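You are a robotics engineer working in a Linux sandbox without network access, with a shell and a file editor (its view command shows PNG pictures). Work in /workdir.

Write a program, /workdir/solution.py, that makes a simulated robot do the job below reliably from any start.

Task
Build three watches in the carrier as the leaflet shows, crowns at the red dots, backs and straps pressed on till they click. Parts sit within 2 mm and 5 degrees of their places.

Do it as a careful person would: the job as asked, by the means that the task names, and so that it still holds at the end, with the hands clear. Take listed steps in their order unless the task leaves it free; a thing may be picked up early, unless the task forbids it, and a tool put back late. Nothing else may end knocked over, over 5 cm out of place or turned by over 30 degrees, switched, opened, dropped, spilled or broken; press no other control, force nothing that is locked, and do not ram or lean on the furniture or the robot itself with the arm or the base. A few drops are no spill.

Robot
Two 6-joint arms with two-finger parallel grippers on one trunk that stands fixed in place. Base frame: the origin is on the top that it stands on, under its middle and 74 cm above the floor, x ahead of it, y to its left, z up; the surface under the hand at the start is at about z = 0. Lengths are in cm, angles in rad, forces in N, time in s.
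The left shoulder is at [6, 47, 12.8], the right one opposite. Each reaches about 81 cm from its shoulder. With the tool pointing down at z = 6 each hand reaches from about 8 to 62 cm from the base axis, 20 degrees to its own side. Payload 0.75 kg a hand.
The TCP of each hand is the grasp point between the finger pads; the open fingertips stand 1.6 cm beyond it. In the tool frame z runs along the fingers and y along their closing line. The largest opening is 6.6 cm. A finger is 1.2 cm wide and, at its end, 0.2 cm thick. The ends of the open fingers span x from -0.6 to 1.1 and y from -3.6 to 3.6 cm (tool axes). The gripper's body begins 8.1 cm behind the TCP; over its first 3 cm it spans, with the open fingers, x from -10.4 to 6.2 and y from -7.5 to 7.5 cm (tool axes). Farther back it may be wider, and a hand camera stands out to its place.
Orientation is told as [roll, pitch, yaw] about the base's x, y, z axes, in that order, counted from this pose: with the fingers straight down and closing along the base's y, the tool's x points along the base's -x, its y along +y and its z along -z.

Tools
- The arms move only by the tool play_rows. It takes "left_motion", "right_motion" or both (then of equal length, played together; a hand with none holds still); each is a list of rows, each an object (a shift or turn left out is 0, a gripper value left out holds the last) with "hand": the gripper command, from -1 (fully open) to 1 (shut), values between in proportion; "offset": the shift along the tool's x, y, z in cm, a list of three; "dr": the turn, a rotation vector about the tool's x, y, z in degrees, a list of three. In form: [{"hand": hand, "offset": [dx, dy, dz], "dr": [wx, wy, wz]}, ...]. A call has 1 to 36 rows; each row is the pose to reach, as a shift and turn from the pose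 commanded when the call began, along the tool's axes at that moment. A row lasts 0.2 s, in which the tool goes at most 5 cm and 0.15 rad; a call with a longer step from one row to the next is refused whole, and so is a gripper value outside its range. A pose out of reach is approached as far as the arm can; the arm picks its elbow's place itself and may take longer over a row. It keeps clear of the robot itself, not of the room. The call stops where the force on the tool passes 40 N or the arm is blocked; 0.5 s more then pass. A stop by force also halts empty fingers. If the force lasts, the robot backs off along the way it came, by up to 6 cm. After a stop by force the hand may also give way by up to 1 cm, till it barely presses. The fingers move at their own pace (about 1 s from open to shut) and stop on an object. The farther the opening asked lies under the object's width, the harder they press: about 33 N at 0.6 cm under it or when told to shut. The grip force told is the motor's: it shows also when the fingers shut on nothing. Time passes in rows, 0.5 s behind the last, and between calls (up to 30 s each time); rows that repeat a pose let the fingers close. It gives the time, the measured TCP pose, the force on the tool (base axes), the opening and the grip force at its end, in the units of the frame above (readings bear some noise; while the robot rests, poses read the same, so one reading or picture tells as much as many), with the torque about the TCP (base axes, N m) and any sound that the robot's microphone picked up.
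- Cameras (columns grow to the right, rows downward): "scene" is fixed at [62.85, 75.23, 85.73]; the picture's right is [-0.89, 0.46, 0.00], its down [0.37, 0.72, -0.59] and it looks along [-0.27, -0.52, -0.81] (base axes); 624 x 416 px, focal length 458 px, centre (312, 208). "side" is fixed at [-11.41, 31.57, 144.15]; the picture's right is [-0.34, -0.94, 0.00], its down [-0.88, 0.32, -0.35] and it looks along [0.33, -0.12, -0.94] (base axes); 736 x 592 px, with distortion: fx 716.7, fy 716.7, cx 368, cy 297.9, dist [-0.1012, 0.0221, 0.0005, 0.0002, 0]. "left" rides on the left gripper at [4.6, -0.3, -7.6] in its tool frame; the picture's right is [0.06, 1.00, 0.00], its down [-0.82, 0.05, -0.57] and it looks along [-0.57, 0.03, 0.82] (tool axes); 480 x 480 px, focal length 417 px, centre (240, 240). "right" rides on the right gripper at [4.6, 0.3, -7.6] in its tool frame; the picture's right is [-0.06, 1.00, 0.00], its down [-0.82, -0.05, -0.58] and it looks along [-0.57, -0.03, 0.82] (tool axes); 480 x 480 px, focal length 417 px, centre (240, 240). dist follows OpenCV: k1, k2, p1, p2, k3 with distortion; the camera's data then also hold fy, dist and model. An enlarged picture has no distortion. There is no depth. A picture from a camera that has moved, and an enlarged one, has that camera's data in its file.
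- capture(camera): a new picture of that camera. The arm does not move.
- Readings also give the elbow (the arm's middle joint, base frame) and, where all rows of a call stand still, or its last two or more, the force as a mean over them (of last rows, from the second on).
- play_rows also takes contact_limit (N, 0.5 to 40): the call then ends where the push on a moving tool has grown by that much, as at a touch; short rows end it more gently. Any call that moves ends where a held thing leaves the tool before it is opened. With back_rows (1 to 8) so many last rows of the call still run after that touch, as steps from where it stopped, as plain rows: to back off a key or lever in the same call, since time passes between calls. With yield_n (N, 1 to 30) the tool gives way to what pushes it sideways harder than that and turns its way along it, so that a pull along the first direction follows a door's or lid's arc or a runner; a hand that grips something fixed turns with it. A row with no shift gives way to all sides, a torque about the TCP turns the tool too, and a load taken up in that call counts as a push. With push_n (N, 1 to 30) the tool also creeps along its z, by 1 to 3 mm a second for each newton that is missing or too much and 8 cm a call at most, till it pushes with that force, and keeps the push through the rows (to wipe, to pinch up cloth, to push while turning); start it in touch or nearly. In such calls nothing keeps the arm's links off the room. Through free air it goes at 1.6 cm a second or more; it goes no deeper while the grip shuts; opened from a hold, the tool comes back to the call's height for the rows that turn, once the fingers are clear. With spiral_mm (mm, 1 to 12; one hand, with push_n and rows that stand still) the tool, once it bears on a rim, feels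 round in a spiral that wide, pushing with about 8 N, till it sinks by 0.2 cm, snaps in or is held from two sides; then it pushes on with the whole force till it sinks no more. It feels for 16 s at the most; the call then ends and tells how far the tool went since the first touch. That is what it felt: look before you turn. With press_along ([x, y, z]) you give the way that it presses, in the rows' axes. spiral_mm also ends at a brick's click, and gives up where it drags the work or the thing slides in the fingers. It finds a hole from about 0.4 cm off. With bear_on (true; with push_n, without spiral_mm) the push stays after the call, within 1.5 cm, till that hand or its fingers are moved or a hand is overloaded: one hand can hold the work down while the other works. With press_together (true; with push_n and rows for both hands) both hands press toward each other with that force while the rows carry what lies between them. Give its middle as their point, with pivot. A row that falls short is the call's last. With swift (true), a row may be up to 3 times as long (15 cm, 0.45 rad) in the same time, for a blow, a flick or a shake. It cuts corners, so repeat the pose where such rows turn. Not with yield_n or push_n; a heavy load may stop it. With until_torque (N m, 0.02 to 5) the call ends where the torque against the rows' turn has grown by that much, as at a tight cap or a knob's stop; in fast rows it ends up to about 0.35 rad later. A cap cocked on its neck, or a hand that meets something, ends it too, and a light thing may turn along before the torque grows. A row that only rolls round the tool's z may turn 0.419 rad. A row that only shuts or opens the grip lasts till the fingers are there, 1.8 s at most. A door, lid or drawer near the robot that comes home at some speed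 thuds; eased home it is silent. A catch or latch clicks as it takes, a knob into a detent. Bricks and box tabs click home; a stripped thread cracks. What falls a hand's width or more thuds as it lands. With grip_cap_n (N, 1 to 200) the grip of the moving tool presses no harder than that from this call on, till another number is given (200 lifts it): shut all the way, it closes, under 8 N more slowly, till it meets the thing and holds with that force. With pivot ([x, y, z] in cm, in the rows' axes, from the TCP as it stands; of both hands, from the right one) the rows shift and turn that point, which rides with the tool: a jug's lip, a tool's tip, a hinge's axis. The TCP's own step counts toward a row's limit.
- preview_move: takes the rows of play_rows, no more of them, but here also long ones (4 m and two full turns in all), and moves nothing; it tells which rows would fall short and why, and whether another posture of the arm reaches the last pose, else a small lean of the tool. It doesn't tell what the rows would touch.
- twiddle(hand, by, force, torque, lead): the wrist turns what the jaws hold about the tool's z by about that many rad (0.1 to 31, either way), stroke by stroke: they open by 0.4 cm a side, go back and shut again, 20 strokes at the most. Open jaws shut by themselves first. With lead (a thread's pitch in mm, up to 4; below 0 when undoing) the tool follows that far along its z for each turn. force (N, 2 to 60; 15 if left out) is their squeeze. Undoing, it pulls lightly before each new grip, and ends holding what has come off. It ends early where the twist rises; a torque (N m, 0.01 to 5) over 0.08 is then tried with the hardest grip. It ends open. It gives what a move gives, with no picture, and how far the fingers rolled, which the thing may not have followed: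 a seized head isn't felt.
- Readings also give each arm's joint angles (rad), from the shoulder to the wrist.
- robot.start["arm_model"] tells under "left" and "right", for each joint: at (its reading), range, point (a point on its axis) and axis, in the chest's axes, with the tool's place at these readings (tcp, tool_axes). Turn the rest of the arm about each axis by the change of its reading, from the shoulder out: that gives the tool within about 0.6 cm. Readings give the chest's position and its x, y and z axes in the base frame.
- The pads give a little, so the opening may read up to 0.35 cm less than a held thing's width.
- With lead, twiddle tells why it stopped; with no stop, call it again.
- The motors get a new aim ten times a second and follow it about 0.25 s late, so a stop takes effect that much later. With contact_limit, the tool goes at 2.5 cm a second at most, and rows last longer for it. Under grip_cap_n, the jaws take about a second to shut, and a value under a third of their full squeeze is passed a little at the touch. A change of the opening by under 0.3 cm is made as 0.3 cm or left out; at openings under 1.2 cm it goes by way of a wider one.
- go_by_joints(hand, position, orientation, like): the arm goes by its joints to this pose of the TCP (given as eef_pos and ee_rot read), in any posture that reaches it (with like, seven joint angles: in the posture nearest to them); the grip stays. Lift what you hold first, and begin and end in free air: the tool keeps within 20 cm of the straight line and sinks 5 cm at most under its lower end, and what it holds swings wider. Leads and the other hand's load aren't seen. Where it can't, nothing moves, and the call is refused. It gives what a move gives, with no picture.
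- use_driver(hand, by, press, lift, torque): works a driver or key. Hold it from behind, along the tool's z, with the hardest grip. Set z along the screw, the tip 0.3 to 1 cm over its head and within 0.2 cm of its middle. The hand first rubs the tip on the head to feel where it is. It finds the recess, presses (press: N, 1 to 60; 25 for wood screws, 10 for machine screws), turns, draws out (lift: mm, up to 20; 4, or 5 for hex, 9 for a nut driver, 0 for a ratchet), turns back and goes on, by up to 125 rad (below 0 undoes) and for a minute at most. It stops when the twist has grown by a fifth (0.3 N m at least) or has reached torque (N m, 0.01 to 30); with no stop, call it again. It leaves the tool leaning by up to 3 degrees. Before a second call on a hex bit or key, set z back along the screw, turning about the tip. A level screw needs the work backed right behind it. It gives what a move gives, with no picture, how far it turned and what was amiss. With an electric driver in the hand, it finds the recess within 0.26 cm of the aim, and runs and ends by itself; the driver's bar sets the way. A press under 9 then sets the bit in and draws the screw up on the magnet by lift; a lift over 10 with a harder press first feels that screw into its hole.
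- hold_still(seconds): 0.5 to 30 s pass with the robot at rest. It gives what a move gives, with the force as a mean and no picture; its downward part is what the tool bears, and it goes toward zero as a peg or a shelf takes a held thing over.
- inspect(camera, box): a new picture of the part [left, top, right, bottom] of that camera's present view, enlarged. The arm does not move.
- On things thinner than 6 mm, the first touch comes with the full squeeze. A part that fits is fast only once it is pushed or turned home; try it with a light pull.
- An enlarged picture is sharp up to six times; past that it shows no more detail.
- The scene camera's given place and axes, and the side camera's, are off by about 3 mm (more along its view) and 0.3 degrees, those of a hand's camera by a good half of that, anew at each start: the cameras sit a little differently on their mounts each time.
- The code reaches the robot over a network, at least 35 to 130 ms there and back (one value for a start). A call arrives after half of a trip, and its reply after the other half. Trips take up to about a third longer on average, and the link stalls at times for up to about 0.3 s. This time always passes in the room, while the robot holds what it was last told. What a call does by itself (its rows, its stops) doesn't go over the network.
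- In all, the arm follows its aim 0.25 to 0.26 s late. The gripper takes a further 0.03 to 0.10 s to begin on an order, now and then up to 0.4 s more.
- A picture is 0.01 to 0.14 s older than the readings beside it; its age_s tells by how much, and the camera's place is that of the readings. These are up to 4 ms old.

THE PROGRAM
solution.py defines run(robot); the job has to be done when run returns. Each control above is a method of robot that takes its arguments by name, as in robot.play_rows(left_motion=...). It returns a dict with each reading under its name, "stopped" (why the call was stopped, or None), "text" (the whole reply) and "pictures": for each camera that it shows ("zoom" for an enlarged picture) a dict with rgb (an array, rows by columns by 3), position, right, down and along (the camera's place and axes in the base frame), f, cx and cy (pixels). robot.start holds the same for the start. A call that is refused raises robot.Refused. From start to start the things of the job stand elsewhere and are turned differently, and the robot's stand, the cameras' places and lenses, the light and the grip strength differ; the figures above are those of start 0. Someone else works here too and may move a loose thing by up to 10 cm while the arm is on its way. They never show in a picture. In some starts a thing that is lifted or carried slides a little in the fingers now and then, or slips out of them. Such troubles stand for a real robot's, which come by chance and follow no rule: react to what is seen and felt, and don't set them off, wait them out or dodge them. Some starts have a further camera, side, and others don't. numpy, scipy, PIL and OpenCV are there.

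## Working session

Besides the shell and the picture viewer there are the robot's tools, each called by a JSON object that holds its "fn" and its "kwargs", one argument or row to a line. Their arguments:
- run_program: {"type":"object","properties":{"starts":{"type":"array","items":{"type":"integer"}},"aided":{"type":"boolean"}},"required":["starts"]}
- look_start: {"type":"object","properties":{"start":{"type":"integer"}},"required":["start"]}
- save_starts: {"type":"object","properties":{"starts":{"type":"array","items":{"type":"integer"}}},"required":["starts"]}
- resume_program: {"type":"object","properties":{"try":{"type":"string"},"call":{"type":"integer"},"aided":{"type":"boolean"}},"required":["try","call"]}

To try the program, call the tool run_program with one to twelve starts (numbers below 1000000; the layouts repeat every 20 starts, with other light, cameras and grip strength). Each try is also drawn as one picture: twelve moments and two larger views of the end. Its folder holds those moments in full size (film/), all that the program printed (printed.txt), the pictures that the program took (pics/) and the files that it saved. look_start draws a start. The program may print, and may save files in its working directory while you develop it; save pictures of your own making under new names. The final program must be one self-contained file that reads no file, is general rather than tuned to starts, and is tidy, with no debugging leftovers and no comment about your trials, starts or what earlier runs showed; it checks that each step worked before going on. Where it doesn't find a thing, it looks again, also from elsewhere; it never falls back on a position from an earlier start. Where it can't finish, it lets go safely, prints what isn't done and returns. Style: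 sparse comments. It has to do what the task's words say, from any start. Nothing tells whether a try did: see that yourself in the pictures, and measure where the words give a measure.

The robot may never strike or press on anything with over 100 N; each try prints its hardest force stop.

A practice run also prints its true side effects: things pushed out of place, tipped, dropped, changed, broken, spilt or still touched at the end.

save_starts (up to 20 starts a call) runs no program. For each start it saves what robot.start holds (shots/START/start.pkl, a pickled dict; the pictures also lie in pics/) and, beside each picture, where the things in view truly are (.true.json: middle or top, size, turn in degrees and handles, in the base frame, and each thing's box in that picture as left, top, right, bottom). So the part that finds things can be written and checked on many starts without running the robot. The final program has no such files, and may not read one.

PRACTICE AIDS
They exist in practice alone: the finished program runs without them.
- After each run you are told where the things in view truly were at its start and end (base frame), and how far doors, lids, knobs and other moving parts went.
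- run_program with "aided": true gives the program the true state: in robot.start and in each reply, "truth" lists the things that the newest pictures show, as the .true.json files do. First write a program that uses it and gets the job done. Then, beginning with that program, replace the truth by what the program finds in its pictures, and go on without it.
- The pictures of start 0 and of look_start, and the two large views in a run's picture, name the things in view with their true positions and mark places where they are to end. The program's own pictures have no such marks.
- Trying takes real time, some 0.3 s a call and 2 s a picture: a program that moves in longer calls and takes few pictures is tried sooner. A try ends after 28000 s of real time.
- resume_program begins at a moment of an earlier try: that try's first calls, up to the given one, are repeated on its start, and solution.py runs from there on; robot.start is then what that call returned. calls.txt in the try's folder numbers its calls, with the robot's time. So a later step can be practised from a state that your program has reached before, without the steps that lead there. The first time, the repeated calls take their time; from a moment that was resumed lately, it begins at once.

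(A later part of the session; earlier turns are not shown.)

```bash
cd /workdir && cat src/g_job.py
```

```text
# ---------------------------------------------------------------- the job

class Hold:
    """A way to grip a part: the fingertips' place and turn on it, its width there, and whether it can be seated so."""

    def __init__(self, point, yaw, width, cost=0.0, seats=True):
        self.hand, self.width, self.cost, self.seats = upright(*point, np.radians(yaw)), width, cost, seats


class Kind:
    """How a kind of part is handled. entry and release are heights over the seat; play is the leeway sideways."""

    def __init__(self, side, ground, z, base, seat, room, squeeze, entry, release, play, top, holds):
        self.side, self.ground, self.z = side, ground, z
        self.base, self.seat = base, pose(seat)
        self.room, self.squeeze, self.top, self.holds = room, squeeze, top, holds
        self.entry, self.release, self.play = entry, release, play


def strap_holds(*places):
    return [Hold((0, y, 0.25), yaw, 2.2, 0.7 * k + 2 * (yaw < 0), k < 2) for k, y in enumerate(places) for yaw in (90, -90)]


KINDS = {
    'case': Kind('left', 'mat', 0.0, None, (0, 0, 0.035), 1.0, 10, 0.36, (-0.1, 0.15), 0.15, None,
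                 [Hold((0, 0, 0.58), yaw, 4.6, yaw / 1800) for yaw in (0, 180)]
                 + [Hold((0, y, 0.58), yaw, 3.9, 1.5) for yaw in (90, -90) for y in (-0.95, 0.95)]),
    'board': Kind('left', 'tray', 1.3, 'case', (0, 0, 0.325), 0.32, 8, 0.75, (0.45, 0.78), 0.15, (0, -0.2, 0.12),
                  [Hold((0, y, 0.12), yaw, 2.6, 0.1 * (yaw < 0) + 1.5 * (k > 0))
                   for k, y in enumerate((-0.35, 0.35, -1.05)) for yaw in (90, -90)]),
    'cell': Kind('left', 'tray', 1.3, 'board', (0, -0.35, 0.12), 0.9, 6, 0.3, (-0.1, 0.1), 0.07, (0, 0, 0.35),
                 [Hold((0, 0, 0.18), yaw, 2.1, 0.1 * (yaw < 0)) for yaw in (90, -90)]
                 + [Hold((0, 0, 0.18), yaw, 2.5, 1.0, False) for yaw in (0, 180)]),
    'back': Kind('right', 'tray', 1.3, 'case', (0, 0, 0.78), 0.9, 8, 0.3, (0.0, 0.3), 0.12, (0, 0, 0.6),
                 [Hold((0, 0, 0.12), yaw, 3.8 if yaw % 180 else 4.5, 0.1 * k) for k, yaw in enumerate((180, 0, 90, -90))]),
    'buckle': Kind('right', 'tray', 1.0, 'case', (0, -2.35, 0.325), 1.0, 10, 0.63, (0.0, 0.4), 0.15, (0, -0.35, 0.6),
                   strap_holds(-3.1, -4.3, -1.8, -5.6)),
    'holed': Kind('right', 'tray', 1.0, 'case', (0, 2.35, 0.325), 1.0, 10, 0.63, (0.0, 0.4), 0.15, (0, 0.35, 0.6),
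                  strap_holds(1.8, 5.0, 3.4, 7.0)),
}
PRESSED = ('back', 'buckle', 'holed')
ENLARGED = {'cell': ((0, 0, 0.4), 3.2)}
SPARE = {'case': (-8.6, 8.6), 'board': (-9.6, -6.5, 8.6), 'cell': (-10, -6.5, 8.6), 'back': (-9.4, -6.5, 8.6),
         'buckle': (-3.3, 14.5), 'holed': (-12.0, 2.8)}
VIEWS = {'left': [(38, 20, 0), (36, 44, 0), (17, 14, -90), (17, 33, -150), (53, 42, 0), (30, 58, 40), (26, 28, 0),
                  (29, 3, 0), (14, 0, -90), (46, 30, 0), (20, 64, 90)],
         'right': [(27, -24, 0), (28, -44, 0), (22, -33, 30), (36, -34, 0), (36, -50, 0), (24, -14, 0), (34, -16, 0),
                   (20, -48, 60), (20, -24, 60), (28, -60, -30), (29, -3, 0)]}
BODY = np.array([[x, k * y, -z] for k in (-1, 0, 1) for x, y, z in (
    (-10.6, 3, 10), (-10.6, 3, 16), (-6.5, 5, 10), (-2.5, 7.5, 10), (2.5, 7.5, 10), (6.5, 2.5, 10))])
LYING = [0.2, 0.2, 0.005, 0.002, 0.002, 0.05]
CARRY = 5.5
ATTEMPTS = 14


def leaning(hand, degrees):
    return hand @ pose(R=turn([0, -np.radians(degrees), 0]))


def heading_of(hand):
    return np.arctan2(-hand[0, 1], hand[1, 1])


def fingertips(openings):
    """Points that the ends of the fingers take up at these openings, with a small margin."""
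    return np.array([[x * (1 + 0.6 * up), k * (opening / 2 + thick * (0.22 + 0.4 * up)), 0.02 - up] for opening in openings
                     for k in (-1, 1) for x in (-0.6, -0.2, 0.2, 0.6) for thick in (0, 1) for up in (0, 0.25, 0.6, 1.2)])


class Part:
    def __init__(self, name, lane, tint):
        self.name, self.kind, self.lane = name, KINDS[name], lane
        self.tint = tint if tints_of(name)[0] else None
        self.label = '%s of the %s watch' % (name + ' strap' * (name in ('buckle', 'holed')), tint)
        self.shape = shape_of(name, self.tint)
        self.at = self.base = None
        self.trail, self.tried = [], []
        self.done = self.clicked = False
        self.touches, self.proud = 0, np.inf

    @property
    def seat(self):
        return (pose((self.lane, 0, 0)) if self.base is None else self.base.at) @ self.kind.seat

    def on_plate(self, x=0.0, y=0.0):
        droop = {'buckle': 0.018, 'holed': -0.018}.get(self.name, 0)
        return pose((x, y, PLATE - 3 * abs(droop)), turn([droop, 0, 0]))

    def lose(self, *places):
        self.at, self.trail = None, [np.array(xy[:2]) for xy in places]

    def fault(self):
        """How far it is from its seat: sideways, in height, in tilt and in yaw."""
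        off = inv(self.seat) @ self.at
        return norm(off[:2, 3]), off[2, 3], tilt_of(off), abs(yaw_of(off))

    def seated(self):
        """Whether it lies in its seat, or on it if it has yet to be pressed."""
        side, height, tilt, yaw = self.fault()
        if self.name in PRESSED:
            return side < 0.22 and height < (0.24 if self.name == 'back' else 0.4) and tilt < 0.12 and yaw < 0.07
        return side < 0.17 and height < 0.13 and tilt < 0.06 and yaw < 0.07

    def lies_level(self):
        """Whether its height is known, because it lies on the plate or on the floor of its seat."""
        return (self.seated() and self.name not in PRESSED) or (tilt_of(self.at) < 0.09 and self.at[2, 3] < PLATE + 0.3)

    def home(self):
        if self.name in PRESSED:
            return self.seated() and (self.clicked or (self.touches >= 3 and self.fault()[1] < 0.07))
        if self.name == 'cell':
            # A cell fits tightly and may stand too little proud to show, so the fingertips feel its height.
            return self.caught() and self.proud < 0.05 * self.touches
        return self.seated()

    def caught(self):
        """Whether it hangs on the rim of its seat."""
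        side, height, tilt, yaw = self.fault()
        return self.kind.top is not None and side < 0.3 and height < self.kind.entry + 0.1 and tilt < 0.3 and yaw < 0.15


class Job:
    def __init__(self, robot):
        self.arms = {side: Arm(robot, side) for side in ('left', 'right')}
        self.Refused = robot.Refused
        self.parts, self.shots, self.gone, self.losses = [], [], [], []
        self.carrier = self.shape = None
        self.fresh = {side: list(views) for side, views in VIEWS.items()}

    def other(self, arm):
        return self.arms['right' if arm.side == 'left' else 'left']

    # ------------------------------------------------------------ moving about

    def hazard(self, arm, hand):
        """How far the gripper's body would come into the room of the leaflet, the pole or the arm's own foot."""
        x, y, z = apply(hand, BODY).T
        depth = [6 - np.hypot(x, y), 11 - norm(np.c_[x, y] - arm.chain.shoulder[:2], axis=1)]
        if self.carrier is not None:
            depth.append(np.minimum(x - self.carrier[0, 3] - 21.5 - 0.55 * z, 36 - np.abs(y)) / 3)
        return 2 * max(0, np.max(depth))

    def strain(self, arm, hand, rise=3.0):
        """How awkward a hand pose is for an arm."""
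        q = arm.joints_for(hand) if arm.span(hand) < 67 else None
        if q is None or (rise and arm.joints_for(lifted(hand, rise)) is None):
            return np.inf
        return (5 * max(0, 1.25 - q[2]) ** 2 + 12 * max(0, 0.9 - q[2]) + 4 * max(0, abs(q[5]) - 2.7)
                + self.hazard(arm, hand))

    def park(self, arm):
        if not arm.parked:
            self.go(arm, upright(26, 42 * arm.sign, 20), alone=False)
            arm.parked = True

    def go(self, arm, goal, opening=None, height=CARRY, alone=True):
        if alone:
            self.park(self.other(arm))
        if self.carrier is not None and (norm(apart(arm.hand, goal)[:3]) > 12 or norm(apart(arm.hand, goal)[3:]) > 0.6):
            # Beside the leaflet the hand comes and goes without turning.
            for T in (arm.hand, goal):
                if T[0, 3] > self.carrier[0, 3] + 18:
                    via = pose((self.carrier[0, 3] + 11, T[1, 3] + 3 * arm.sign, max(T[2, 3], height)), T[:3, :3])
                    if arm.joints_for(via) is not None:
                        arm.travel(via, height, opening)
        arm.travel(goal, height, opening)

    def view(self, arm, x, y, heading, height):
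        """The best hand pose from which to look at a place, or None."""
        options = []
        for swing in np.radians([0, 30, -30, 60, -60, 90, -90, 135, -135, 180]):
            for lean in (0, 12, -12):
                hand = leaning(upright(0, 0, height, heading + swing), lean)
                eye, ray = (hand @ inv(arm.mount))[:3, 3], hand[:3, :3] @ [-0.45, 0, 1]
                hand[:2, 3] = (x, y) - (eye + ray * (1.2 - eye[2]) / ray[2])[:2]
                options.append((self.strain(arm, hand, 0) + 0.8 * abs(swing) + lean / 30, hand))
            if min(cost for cost, _ in options) < 0.8 * abs(swing) + 0.3:
                break
        cost, hand = min(options, key=lambda option: option[0])
        return hand if cost < 8 else None

    def shoot(self, arm, x, y, heading, height=23.0):
        hand = self.view(arm, x, y, heading, height)
        if hand is None:
            return None
        self.go(arm, hand, OPEN)
        pic = arm.look()
        pic.found, pic.arm = {}, arm
        self.shots.append(pic)
        return pic

    # ------------------------------------------------------------ the carrier

    def find_carrier(self):
        plain = shape_of('carrier', ('other',) * 3)
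        labels = [[], [], []]
        for arm in (self.arms['right'], self.arms['left']):
            places = [(30, 3 * arm.sign), (30, 14 * arm.sign), (22, 5 * arm.sign), (38, 5 * arm.sign), (30, -6 * arm.sign)]
            if self.carrier is not None:
                places.insert(0, apply(self.carrier, (-4 * arm.sign, 0, 0))[:2])
            for x, y in places:
                pic = self.shoot(arm, x, y, 0.0, 19.0)
                nests = detect(pic, 'nest', 'plate', 1.4, -np.pi / 2) if pic else []
                fits = [fit(pic, plain, inv(pic.eye) @ T @ pose((-lane, 0, 0)), [1, 1, 1, 0.06, 0.06, 0.06], pic.blocked,
                            reach=16) for _, T, _ in nests[:2] for lane in LANES]
                best = best_of(fits)
                if best.share > 0.7:
                    self.carrier = arm.learn(pic, best.M)
                    arm.note_carrier(self.carrier)
                    for seen, lane in zip(labels, LANES):
                        like = Likeness(pic, [(shape_of('nest', 'pink'), best.M @ pose((lane, 0, 0)))] + pic.blocked)
                        if like.shown > 0.5 and 'pink' in like.colours:
                            seen.append((like.rosy['pink'], like.colours['pink'].sum() / like.colours['gold'].sum()))
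                    if arm.side == 'right' or all(labels):
                        break
        if not (all(labels) and all(arm.carriers for arm in self.arms.values())):
            raise Trouble('the carrier was not found')
        rosy, light = np.array([np.max(seen, 0) for seen in labels]).T
        pink = rosy.argmax()
        black = min((k for k in range(3) if k != pink), key=lambda k: light[k])
        self.prepare(tuple('pink' if k == pink else 'black' if k == black else 'white' for k in range(3)))

    def prepare(self, tints):
        self.tints, self.shape = tints, shape_of('carrier', tints)
        # Pink goes first, since in a glare it may pass for white.
        for name, kind in KINDS.items():
            for k in sorted(range(3), key=lambda k: tints[k] != 'pink'):
                part = Part(name, LANES[k], tints[k])
                part.base = next((p for p in self.parts if p.lane == part.lane and p.name == kind.base), None)
                self.parts.append(part)

    def scene(self, arm, pic, M, but=None):
        """All that a picture shows, with the carrier at M."""
        things = [(p.shape, M @ p.at) for p in self.parts if p.at is not None and p is not but]
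        if arm.held not in (None, but):
            things.append((arm.held.shape, arm.mount @ arm.grasp))
        return things + [(self.shape, M)] * (but is not self) + pic.blocked

    def carrier_in(self, arm, pic):
        """Fit the carrier in a picture that was taken after a long move."""
        M, fits = inv(pic.eye) @ arm.carrier(), []
        for slide in (30, 60):
            fits.append(fit(pic, self.shape, M, [1, 1, 1, 0.06, 0.06, 0.06], self.scene(arm, pic, M, self), 'mat', slide, 16))
            if fits[-1].share > 0.6:
                break
        return best_of(fits)

    def sight(self, arm, rough=False):
        """Look at the carrier and at what the hand holds; gives the picture, with the carrier's pose in it."""
        pic = arm.look()
        M = self.carrier_in(arm, pic).M if rough else inv(pic.eye) @ arm.carrier()
        if arm.held:
            self.check_grasp(arm, pic, self.scene(arm, pic, M, arm.held))
        f = fit(pic, self.shape, M, [1, 1, 1, 0.03, 0.03, 0.03], self.scene(arm, pic, M, self), slide=8, reach=5.5)
        if f.share < 0.4 or f.count * f.share < 25:
            raise Trouble('the carrier is not where it was')
        arm.note_carrier(arm.learn(pic, f.M))
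        pic.M = f.M
        return pic

    def locate(self, arm, pic, part, M, doubt, others, ground, slide):
        """Fit a part that is expected at M in the picture, or within slide px of that."""
        reach = 5.5 if slide < 12 else 11
        if part.name in ENLARGED:
            middle, size = ENLARGED[part.name]
            at = apply(M, middle)
            zoom = arm.enlarge(pic, at, size + 2 * slide * at[2] / pic.f)
            pic, slide, reach = zoom, slide * zoom.f / pic.f, 1.5 * reach
        return fit(pic, part.shape, M, doubt, others, ground, slide, reach)

    def check_grasp(self, arm, pic, others):
        """Fit the held part, which can only slide and turn between the pads."""
        part = arm.held

        def attempt(pitch, loose, slide):
            grasp = pose(R=turn([0, pitch, 0])) @ arm.grasp
            R, p = inv(grasp)[:3, :3], inv(grasp)[:3, 3]
            spread = np.block([[R, np.cross(p, R.T).T], [np.zeros((3, 3)), R]])
            spread *= [0.1 * loose, 0.03, 0.1 * loose, 0.008 * loose, 0.02 * loose, 0.008]
            return self.locate(arm, pic, part, arm.mount @ grasp, spread @ spread.T, others, 'plate', slide)

        if arm.opening < arm.width - 0.4:
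            raise Trouble('the %s has slipped from the fingers' % part.label)
        best = attempt(0, 1, 0)
        if best.share < 0.75:
            rival = best_of(attempt(pitch, 5, 30) for pitch in (0, 0.12, -0.12, 0.3, -0.3, 0.55, -0.55))
            if rival.count * rival.share > 1.3 * best.count * best.share:
                best = rival
        if best.share < 0.4:
< truncated lines 292-433 >
...here):
        """The arm, hold and grip for a part that lies at where(arm), and the spare place, if it cannot go to its seat."""
        T = where(self.arms[part.kind.side])
        holds = [(hold, hold.cost + 1.2 * part.tried.count(hold) + 8 * (self.room(part, hold) == 0)
                  + 8 * abs((T @ hold.hand)[2, 1])) for hold in part.kind.holds]
        holds.sort(key=lambda pair: pair[1])
        options = [(np.inf,) * 5]
        # A part that lies aslant is gripped roughly, so it is first laid flat.
        if tilt_of(T) < 0.15:
            options += [(*self.best_grip(arm, [pair for pair in holds if pair[0].seats],
                                         [where(arm), self.on_carrier(arm, part.seat)]), arm, None) for arm in self.arms.values()]
        if min(option[0] for option in options) > 1.2:
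            usual = [(hold, hold.cost) for hold in part.kind.holds if hold.seats]
            for spot in self.spare_places(part):
                more = min(self.best_grip(arm, usual, [self.on_carrier(arm, T) for T in (spot, part.seat)])[0]
                           for arm in self.arms.values()) + (1.2 if part.at is None else 4)
                for arm in self.arms.values() if more < min(option[0] for option in options) else ():
                    cost, hold, grip = self.best_grip(arm, holds, [where(arm), self.on_carrier(arm, spot)])
                    options.append((cost + more, hold, grip, arm, spot))
        cost, hold, grip, arm, spot = min(options, key=lambda option: option[0])
        return (arm, hold, grip, spot) if cost < 40 else None

    # ------------------------------------------------------------ handling

    def servo(self, arm, observe, goal, across, low, high, tries=4, learn=True, spare=0.0):
        """Move until a look shows the hand at goal(): within across sideways (at the last try spare more), and between
        low and high over it."""
        sink = 0
        for left in range(tries)[::-1]:
            arm.settle(lifted(goal(), -sink), across * 0.7, min(-low, high) * 0.7, 3 if learn else 1, learn)
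            observe()
            point = arm.grasp if arm.held else np.eye(4)
            miss = apart(goal() @ point, arm.hand @ point)
            if (norm(miss[:2]) < across + spare * (left == 0) and low < miss[2] < high and abs(miss[5]) < 0.025
                    and norm(miss[3:5]) < 0.05):
                return True
            if not learn and miss[2] > high:
                sink = min(0.25, sink + 0.7 * miss[2])
        return False

    def pick(self, arm, part, hold, grip, T):
        """Take a part that lies about at T."""
        kind, room = part.kind, self.room(part, hold) or 0.32
        where = [T]

        def observe(rough=False):
            if part.at is not None:
                pic = self.sight(arm, rough)
                doubt = LYING if part.lies_level() else [0.2, 0.2, 0.1, 0.02, 0.02, 0.05]
                if not self.measure(arm, pic, part, doubt, 15 if rough else 8):
                    part.lose(where[0][:, 3])
                    raise Trouble('the %s is not where it was put' % part.label)
                where[0] = arm.carrier() @ part.at
                return
            pic = arm.look()
            tilt = (0.04 if rough else 0.015) * (2 if strayed else 1)
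            f = max((self.locate(arm, pic, part, inv(pic.eye) @ where[0], [1, 1, 1, tilt, tilt, 0.1], pic.blocked, ground,
                                 35 if rough else 10) for ground in grounds), key=lambda f: f.share)
            if f.share < 0.5:
                raise Trouble('the %s is not where it was seen' % part.label)
            where[0] = pic.eye @ f.M if tilt_of(pic.eye @ f.M) > 0.13 else arm.learn(pic, f.M)

        strayed = bool(part.trail)
        grounds = ('mat', 'tray') if strayed else (kind.ground,)
        part.trail = [apply(T, bounds(part.name).mean(0))[:2]]

        def goal(height):
            return where[0] @ lifted(grip, height)

        clear = bounds(part.name)[1, 2] - grip[2, 3] + 0.35
        self.go(arm, goal(3.0), min(OPEN, hold.width + 2.5))
        observe(True)
        part.tried.append(hold)
        arm.fingers(hold.width + room)
        close = min(0.15, room / 4)
        if not self.servo(arm, observe, lambda: goal(clear), close, -0.25, 0.4, spare=0.05):
            raise Trouble('the hand did not come to rest over the %s' % part.label)
        sink = 0.08 if part.name == 'board' else 0
        if not self.servo(arm, observe, lambda: goal(-sink), close + 0.12, -0.15, 0.1 + sink, 3, False):
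            raise Trouble('the fingers did not get down round the %s' % part.label)
        grasp = inv(arm.hand) @ where[0]
        arm.fingers(0, grip_cap_n=kind.squeeze)
        if abs(arm.opening - hold.width + 0.05) > 0.25:
            arm.fingers(hold.width + room)
            raise Trouble('the fingers missed the %s' % part.label)
        square = np.zeros(6)
        square[1] = -(grasp @ grip)[1, 3]
        square[[3, 5]] = -turn_of(grasp @ grip)[[0, 2]]
        arm.held, arm.grasp, arm.width = part, step_pose(square) @ grasp, arm.opening
        part.at, part.tried, part.touches, part.proud, part.clicked = None, [], 0, np.inf, False
        arm.step(lifted(arm.hand, 1.5), False)

    def put(self, arm, spot):
        """Set the held part into its seat, or onto a spare place of the carrier."""
        part, kind = arm.held, arm.held.kind
        first, width, clicks = arm.grasp, arm.opening, arm.clicks

        def goal(height):
            at = part.seat if spot is None else spot
            return lifted(self.on_carrier(arm, at), height) @ inv(arm.grasp)

        def observe(rough=False):
            self.sight(arm, rough)
            slid = step_of(arm.grasp @ inv(first))
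            if spot is None and (abs(slid[0]) > 0.6 or abs(slid[4]) > 0.2):
                raise Trouble('the %s has slid in the fingers' % part.label)

        self.go(arm, goal(3.0))
        observe(True)
        for attempt in range(4):
            if spot is None:
                entry, (low, high), across, play = kind.entry, kind.release, 0.08, kind.play
                if part.name == 'cell':
                    # The fingertips come to rest on the board's frame.
                    low, high = np.add(kind.release, max(0.1, 0.33 - inv(arm.grasp)[2, 3]))
            else:
                entry, (low, high), across, play = 0.8, (-0.2, 0.3), 0.25, 0.35
            aim = (low + high) / 2
            self.servo(arm, observe, lambda: goal(entry + 0.25), across, -0.2, 0.25)
            if self.servo(arm, observe, lambda: goal(aim), play, low - aim, high - aim + 0.05 * attempt, 3, False, 0.04 * attempt):
                break
        else:
            raise Trouble('the %s did not go down into its place' % part.label)
        at = inv(arm.carrier()) @ arm.hand @ arm.grasp
        inside = spot is None and part.name in ('board', 'cell')
        arm.fingers(width + (0.32 if inside else 0.8))
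        if inside and part.name == 'board':
            # The open fingers would lift the case; they close again over the board, which has dropped into it.
            arm.fingers(width - 0.4)
            if arm.opening > width - 0.15:
                arm.fingers(0)
                raise Trouble('the %s did not drop into the case' % part.label)
        elif inside and arm.squeeze > 3:
            arm.fingers(arm.opening + 0.3)
        at[2, 3] = (part.seat if spot is None else spot)[2, 3] + 0.12 * (spot is None and part.name in PRESSED)
        part.at, part.clicked, arm.held = at, arm.clicks > clicks, None
        arm.step(lifted(arm.hand, 1.5), False)
        self.inspect(arm, part, 4.0 if part.name == 'holed' else 1.0)

    def inspect(self, arm, part, back=1.0, rough=False):
        """Look at a part that was let go, from that far back; if it does not show, from elsewhere."""
        here, at = arm.hand, part.at
        for shift, rise in ((-back, 2.0), (1.5 if back > 0 else -2.5, 4.5)):
            hand = flat(*here[:2, 3], here[2, 3] + rise, heading_of(here)) @ pose((shift, 0, 0))
            hand[:3, :3] = here[:3, :3]
            self.go(arm, hand if arm.joints_for(hand) is not None else here, OPEN, 0)
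            pic = self.sight(arm, rough)
            if part.base:
                self.shift_watch(arm, pic, part.lane)
            if ((not rough and self.measure(arm, pic, part, [0.2, 0.2, 0.2, 0.05, 0.05, 0.05]))
                    or self.measure(arm, pic, part, [0.5, 0.5, 0.4, 0.2, 0.2, 0.2], 40)):
                break
        else:
            part.lose(apply(self.on_carrier(arm, at), bounds(part.name).mean(0)))
            raise Trouble('the %s is not where it was let go' % part.label)
        if part.lies_level():
            rest = pose((0, 0, part.seat[2, 3])) if part.seated() else part.on_plate()
            eye = inv(pic.M)[:3, 3]
            ray = part.at[:3, 3] - eye
            part.at = flat(*(eye + ray * (rest[2, 3] - eye[2]) / ray[2])[:2], 0, yaw_of(part.at)) @ rest
            self.measure(arm, pic, part, LYING)

    def touch(self, part, spot, opening, point, forces, sway=0.0):
        """Bring the fingertips down to spot on the carrier and press at a point of it."""
        turns = (0, np.pi) if opening or part.name in ('buckle', 'holed') else np.pi / 2 * np.array([1, -1, 2, 0])
        options = [(self.strain(arm, self.on_carrier(arm, hand)) + (lean / 9) ** 2 + arm.parked
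                    + 0.2 * abs(wrap(heading_of(self.carrier @ hand) - heading_of(arm.hand))), arm, hand)
                   for arm in self.arms.values() for yaw in turns for lean in (0, 6, -6, 12, -12)
                   for hand in [spot @ leaning(upright(0, 0, 0, yaw), lean) @ pose((-0.45 * np.sign(lean), 0, 0))]]
        _, arm, hand = min(options, key=lambda option: option[0])

        def goal(height):
            return lifted(self.on_carrier(arm, hand), height)

        self.go(arm, goal(2.5), opening, 4.5)
        self.sight(arm, True)
        if not self.servo(arm, lambda: self.sight(arm), lambda: goal(0.6), 0.1, -0.2, 0.25, spare=0.1):
            raise Trouble('the hand did not come to rest over the %s' % part.label)
        clicks = arm.clicks
        part.touches += 1
        arm.step(goal(0.1), False)
        arm.press(apply(inv(hand) @ spot, point), forces, sway)
        part.clicked |= arm.clicks > clicks
        self.free(arm)
        if part.name == 'cell':
            self.sight(arm)
            part.proud = (inv(arm.carrier() @ part.seat) @ arm.hand @ inv(hand) @ spot)[2, 3] - part.kind.top[2]
        arm.step(goal(1.5), False)
        part.at = flat(*part.at[:2, 3], part.seat[2, 3], yaw_of(part.at))
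        self.inspect(arm, part, -1.2 if opening else 1.0)

    def nudge(self, part):
        """Rub a part down off the rim of its seat."""
        forces = (4, 9 + 4 * part.touches) if part.name == 'cell' else (4,)
        self.touch(part, flat(*apply(part.at, part.kind.top), yaw_of(part.seat)), 0, (0, 0, 0), forces, 3.0)

    def press(self, part):
        """Press a back home with the shut fingers, or a strap with one finger while the other holds the watch down."""
        forces = (4, 8, 12, 16, 20, 23, 26, 29, 32, 35)
        if part.name == 'back':
            return self.touch(part, part.seat @ pose(part.kind.top), 0, (0, 0, 0), forces)
        end, roll = np.sign(part.kind.top[1]), 0.064 + 0.015 * min(part.touches, 2)
        spot = part.seat @ pose((0, -1.97 * end, 0.6 + 2.3 * roll), turn([-roll * end, 0, 0]))
        self.touch(part, spot, 4.4, (0, 1.8 * end, 0), forces)

    def free(self, arm):
        """Get the hand back into free air after a stop."""
        if arm.sent is None:
            for _ in range(4):
                if arm.hand[2, 3] > 4.5:
                    break
                arm.send([np.r_[arm.hand[2, :3] * k, 0, 0, 0] for k in (0.7, 1.4, 2.1, 2.1)])
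            arm.anchor()

    def recover(self, blind=False):
        """Lift the hands clear after a fault, and lay down what one still holds."""
        for arm in self.arms.values():
            part, place = arm.held, arm.hand[:2, 3]
            if part:
                for _ in range(4):
                    before = arm.opening
                    arm.fingers(0)
                    if arm.opening > before - 0.03:
                        break
                if arm.opening < 0.1:
                    arm.held, start = None, part.trail[0]
                    part.lose(place + unit(start - place) * min(4, norm(start - place)), (start + place) / 2, start)
            self.free(arm)
            if arm.hand[2, 3] < 4:
                arm.step(lifted(arm.hand, 1.5), False)
            if arm.held:
                spot = min(self.spare_places(part), key=lambda T: self.strain(arm, self.on_carrier(arm, T) @ inv(arm.grasp))
                           + 0.01 * norm(self.on_carrier(arm, T)[:2, 3] - place))
                if not blind and abs(arm.opening - arm.width) < 0.3:
                    return self.put(arm, spot)
                goal = self.on_carrier(arm, spot) @ inv(arm.grasp)
                goal = goal if self.strain(arm, goal) < 8 else upright(*place, 3.2, heading_of(arm.hand))
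                self.go(arm, lifted(goal, 1.5))
                arm.settle(lifted(goal, 0.5), 0.5, 0.25)
                arm.fingers(arm.opening + 1)
                arm.held = None
                part.lose(arm.hand[:, 3])
                arm.step(lifted(arm.hand, 1.5), False)

    def advance(self, part):
        """Take the next step toward getting a part home."""
        T = self.find(part) if part.at is None else None
        if T is None and part.home():
            part.done = True
        elif T is None and part.seated() and part.name in PRESSED and part.touches < 4:
            self.press(part)
        elif T is None and part.caught() and part.touches < 3:
            self.nudge(part)
        else:
            def where(arm):
                return self.on_carrier(arm, part.at) if T is None else T
            plan = self.plan(part, where)
            if plan is None:
                raise Trouble('the %s is out of reach' % part.label)
            arm, hold, grip, spot = plan
            self.pick(arm, part, hold, grip, where(arm))
            self.put(arm, spot)

    def install(self, part):
        faults = 0
        for _ in range(ATTEMPTS):
            try:
                if faults:
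                    self.recover(faults > 1)
                    faults = 0
                self.advance(part)
                if part.done:
                    return
            except Missing as trouble:
                print(trouble)
                return
            except (Trouble, self.Refused) as trouble:
                print(trouble)
                faults += 1
        self.recover(True)

    def run(self):
        self.find_carrier()
        for part in self.parts:
            if part.base is None or part.base.done:
                self.install(part)
        for arm in self.arms.values():
            self.park(arm)
```

```bash
cd /workdir && sed -n 290,436p src/g_job.py
```

```text
                best = rival
        if best.share < 0.4:
            raise Trouble('the %s is not in the fingers as it was' % part.label)
        arm.grasp = inv(arm.mount) @ best.M

    def measure(self, arm, pic, part, doubt, slide=8):
        """Fit a part that lies on the carrier; says whether it showed."""
        f = self.locate(arm, pic, part, pic.M @ part.at, doubt, self.scene(arm, pic, pic.M, part), 'plate', slide)
        if f.share > 0.5 and f.count > 25:
            part.at = inv(pic.M) @ f.M
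            return True
        return False

    def shift_watch(self, arm, pic, lane):
        """The case has some play in its nest, and what is in it goes along."""
        case, *inside = [p for p in self.parts if p.lane == lane and p.done]
        before = case.at
        if self.measure(arm, pic, case, [0.1, 0.1, 0.003, 0.001, 0.001, 0.02]):
            for part in inside:
                part.at = case.at @ inv(before) @ part.at

    # ------------------------------------------------------------ finding a part

    def screen(self, pic, part, poses):
        """Those of the poses that are no picture on the leaflet, no part already known and none taken away since."""
        age = self.shots.index(pic)
        for T in poses:
            printed = part.name != 'case' and T[0, 3] > self.carrier[0, 3] + 21 and abs(T[1, 3]) < 40
            gone = any(name == part.name and when > age and norm(T[:2, 3] - xy) < 3 for name, xy, when in self.gone)
            known = any(p.name == part.name and p.at is not None and norm(apart(self.on_carrier(pic.arm, p.at), T)[:2]) < 1.5
                        for p in self.parts)
            if not (printed or gone or known):
                T = T if tilt_of(T) > 0.17 else flat(*T[:3, 3], yaw_of(T))
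                yield T @ flat(yaw=np.pi * (part.name == 'back' and abs(wrap(yaw_of(T) - yaw_of(self.carrier))) > np.pi / 2))

    def sightings(self, pic, part):
        """Where a picture shows such a part as it was laid out."""
        if part.name not in pic.found:
            heading = None if part.name == 'case' else yaw_of(self.carrier)
            pic.found[part.name] = sorted(detect(pic, part.name, part.kind.ground, part.kind.z, heading), key=lambda s: -s[2])
        return list(self.screen(pic, part, (T for tint, T, _ in pic.found[part.name] if tint == part.tint)))

    def dropped(self, pic, part, xy, reach):
        """Where the newest picture shows such a part lying anyhow within reach of xy."""
        f, pic.known = self.carrier_in(pic.arm, pic), []
        if f.share > 0.6 and f.count > 120:
            pic.arm.note_carrier(pic.arm.learn(pic, f.M))
            pic.known = self.scene(pic.arm, pic, f.M)
        return list(self.screen(pic, part, (T for merit, T in strays(pic, part.name, part.tint, xy, reach) if merit > 1.15)))

    def search(self, part, places):
        """Look round places where a part was lost, from three sides."""
        for heading in np.radians([0, 70, -70]):
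            for xy in places:
                arm = min(self.arms.values(), key=lambda arm: norm(xy - arm.chain.shoulder[:2]))
                pic = self.shoot(arm, *xy, heading, 18.0)
                if pic:
                    yield from self.dropped(pic, part, xy, 11)[:2]

    def guesses(self, part):
        """Where the part may lie: where it was lost, else as seen before, else in new pictures, at last anywhere."""
        side = part.kind.side
        if part.trail:
            self.losses.append((part.name, part.tint, part.trail[0]))
            yield from self.search(part, part.trail)
        else:
            for pic in self.shots[::-1]:
                if pic.arm.side == side:
                    yield from self.sightings(pic, part)
            while self.fresh[side]:
                x, y, heading = self.fresh[side].pop(0)
                pic = self.shoot(self.arms[side], x, y, np.radians(heading))
                if pic:
                    yield from self.sightings(pic, part)
            yield from self.search(part, [xy for *sort, xy in self.losses if sort == [part.name, part.tint]])
        views = [(arm, x, y, np.radians(h)) for arm in self.arms.values() for x, y, h in VIEWS[arm.side]]
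        for arm, x, y, heading in sorted(views, key=lambda view: view[0].side != side):
            pic = self.shoot(arm, x, y, heading + 0.25, 20.0)
            if pic:
                yield from self.sightings(pic, part) or self.dropped(pic, part, (x, y), 13)[:1]

    def find(self, part):
        """The pose of a part, checked from close by; None if it lies on the carrier, where its place is noted."""
        for guess in self.guesses(part):
            plan = self.plan(part, lambda arm: guess)
            if plan is None:
                continue
            arm, _, grip, _ = plan
            middle = apply(guess, bounds(part.name).mean(0))[:2]
            self.gone.append((part.name, guess[:2, 3], len(self.shots)))
            pic = self.shoot(arm, *middle, heading_of(guess @ grip), 15.0 if part.name == 'holed' else 13.0)
            if not pic:
                continue
            seen = [] if part.trail else [T for T in self.sightings(pic, part) if part.tint or norm(apart(T, guess)[:2]) < 4]
            seen = sorted(seen, key=lambda T: norm(apart(T, guess)[:2])) or self.dropped(pic, part, middle, 4)
            if seen:
                T = seen[0]
                self.gone.append((part.name, T[:2, 3], len(self.shots)))
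                at = inv(arm.carrier()) @ T
                x, y, _ = apply(at, bounds(part.name).mean(0))
                if abs(x) > 12.5 or abs(y - 1.2) > 13.6:
                    return T
                part.at = at
                self.go(arm, lifted(T @ grip, 3.0), OPEN)
                return self.inspect(arm, part, rough=True)
            if not part.trail:
                part.lose(middle)
                return self.find(part)
        raise Missing('the %s was not found' % part.label)

    # ------------------------------------------------------------ planning

    def on_carrier(self, arm, at):
        return arm.carrier(self.carrier @ at) @ at

    def spare_places(self, part):
        taken = [apply(p.at, bounds(p.name).mean(0)) for p in self.parts if p.at is not None and not p.done and p is not part]
        spots = [part.on_plate(x, y) for x in (-4, 4) for y in SPARE[part.name]]
        return [T for T in spots if all(norm(apply(T, bounds(part.name).mean(0)) - at) > 7 for at in taken)] or spots

    def room(self, part, hold):
        """How much wider than the part the fingers can come down beside it; 0 if something is in their way."""
        if part.at is None:
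            return part.kind.room if hold not in part.tried else min(part.kind.room, 0.5)
        things = [(self.shape, np.eye(4))] + [(p.shape, p.at) for p in self.parts if p.at is not None and p is not part]
        for room in (part.kind.room, 0.5, 0.32):
            points = apply(lifted(part.at @ hold.hand, 0.06), fingertips((hold.width + 0.1, hold.width + room + 0.1)))
            if room <= part.kind.room and not any(shape.holds(apply(inv(T), points)).any() for shape, T in things):
                return room
        return 0

    def best_grip(self, arm, holds, poses):
        best = np.inf, None, None
        for hold, price in holds:
            for lean in (0, 6, -6, 12, -12, 18, -18):
                grip, cost = leaning(hold.hand, lean), price + (lean / 19) ** 2
                for T in poses:
                    if cost < best[0]:
                        cost += self.strain(arm, T @ grip)
                if cost < best[0]:
                    best = cost, hold, grip
        return best

    def plan(self, part, where):
        """The arm, hold and grip for a part that lies at where(arm), and the spare place, if it cannot go to its seat."""
        T = where(self.arms[part.kind.side])
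        holds = [(hold, hold.cost + 1.2 * part.tried.count(hold) + 8 * (self.room(part, hold) == 0)
```

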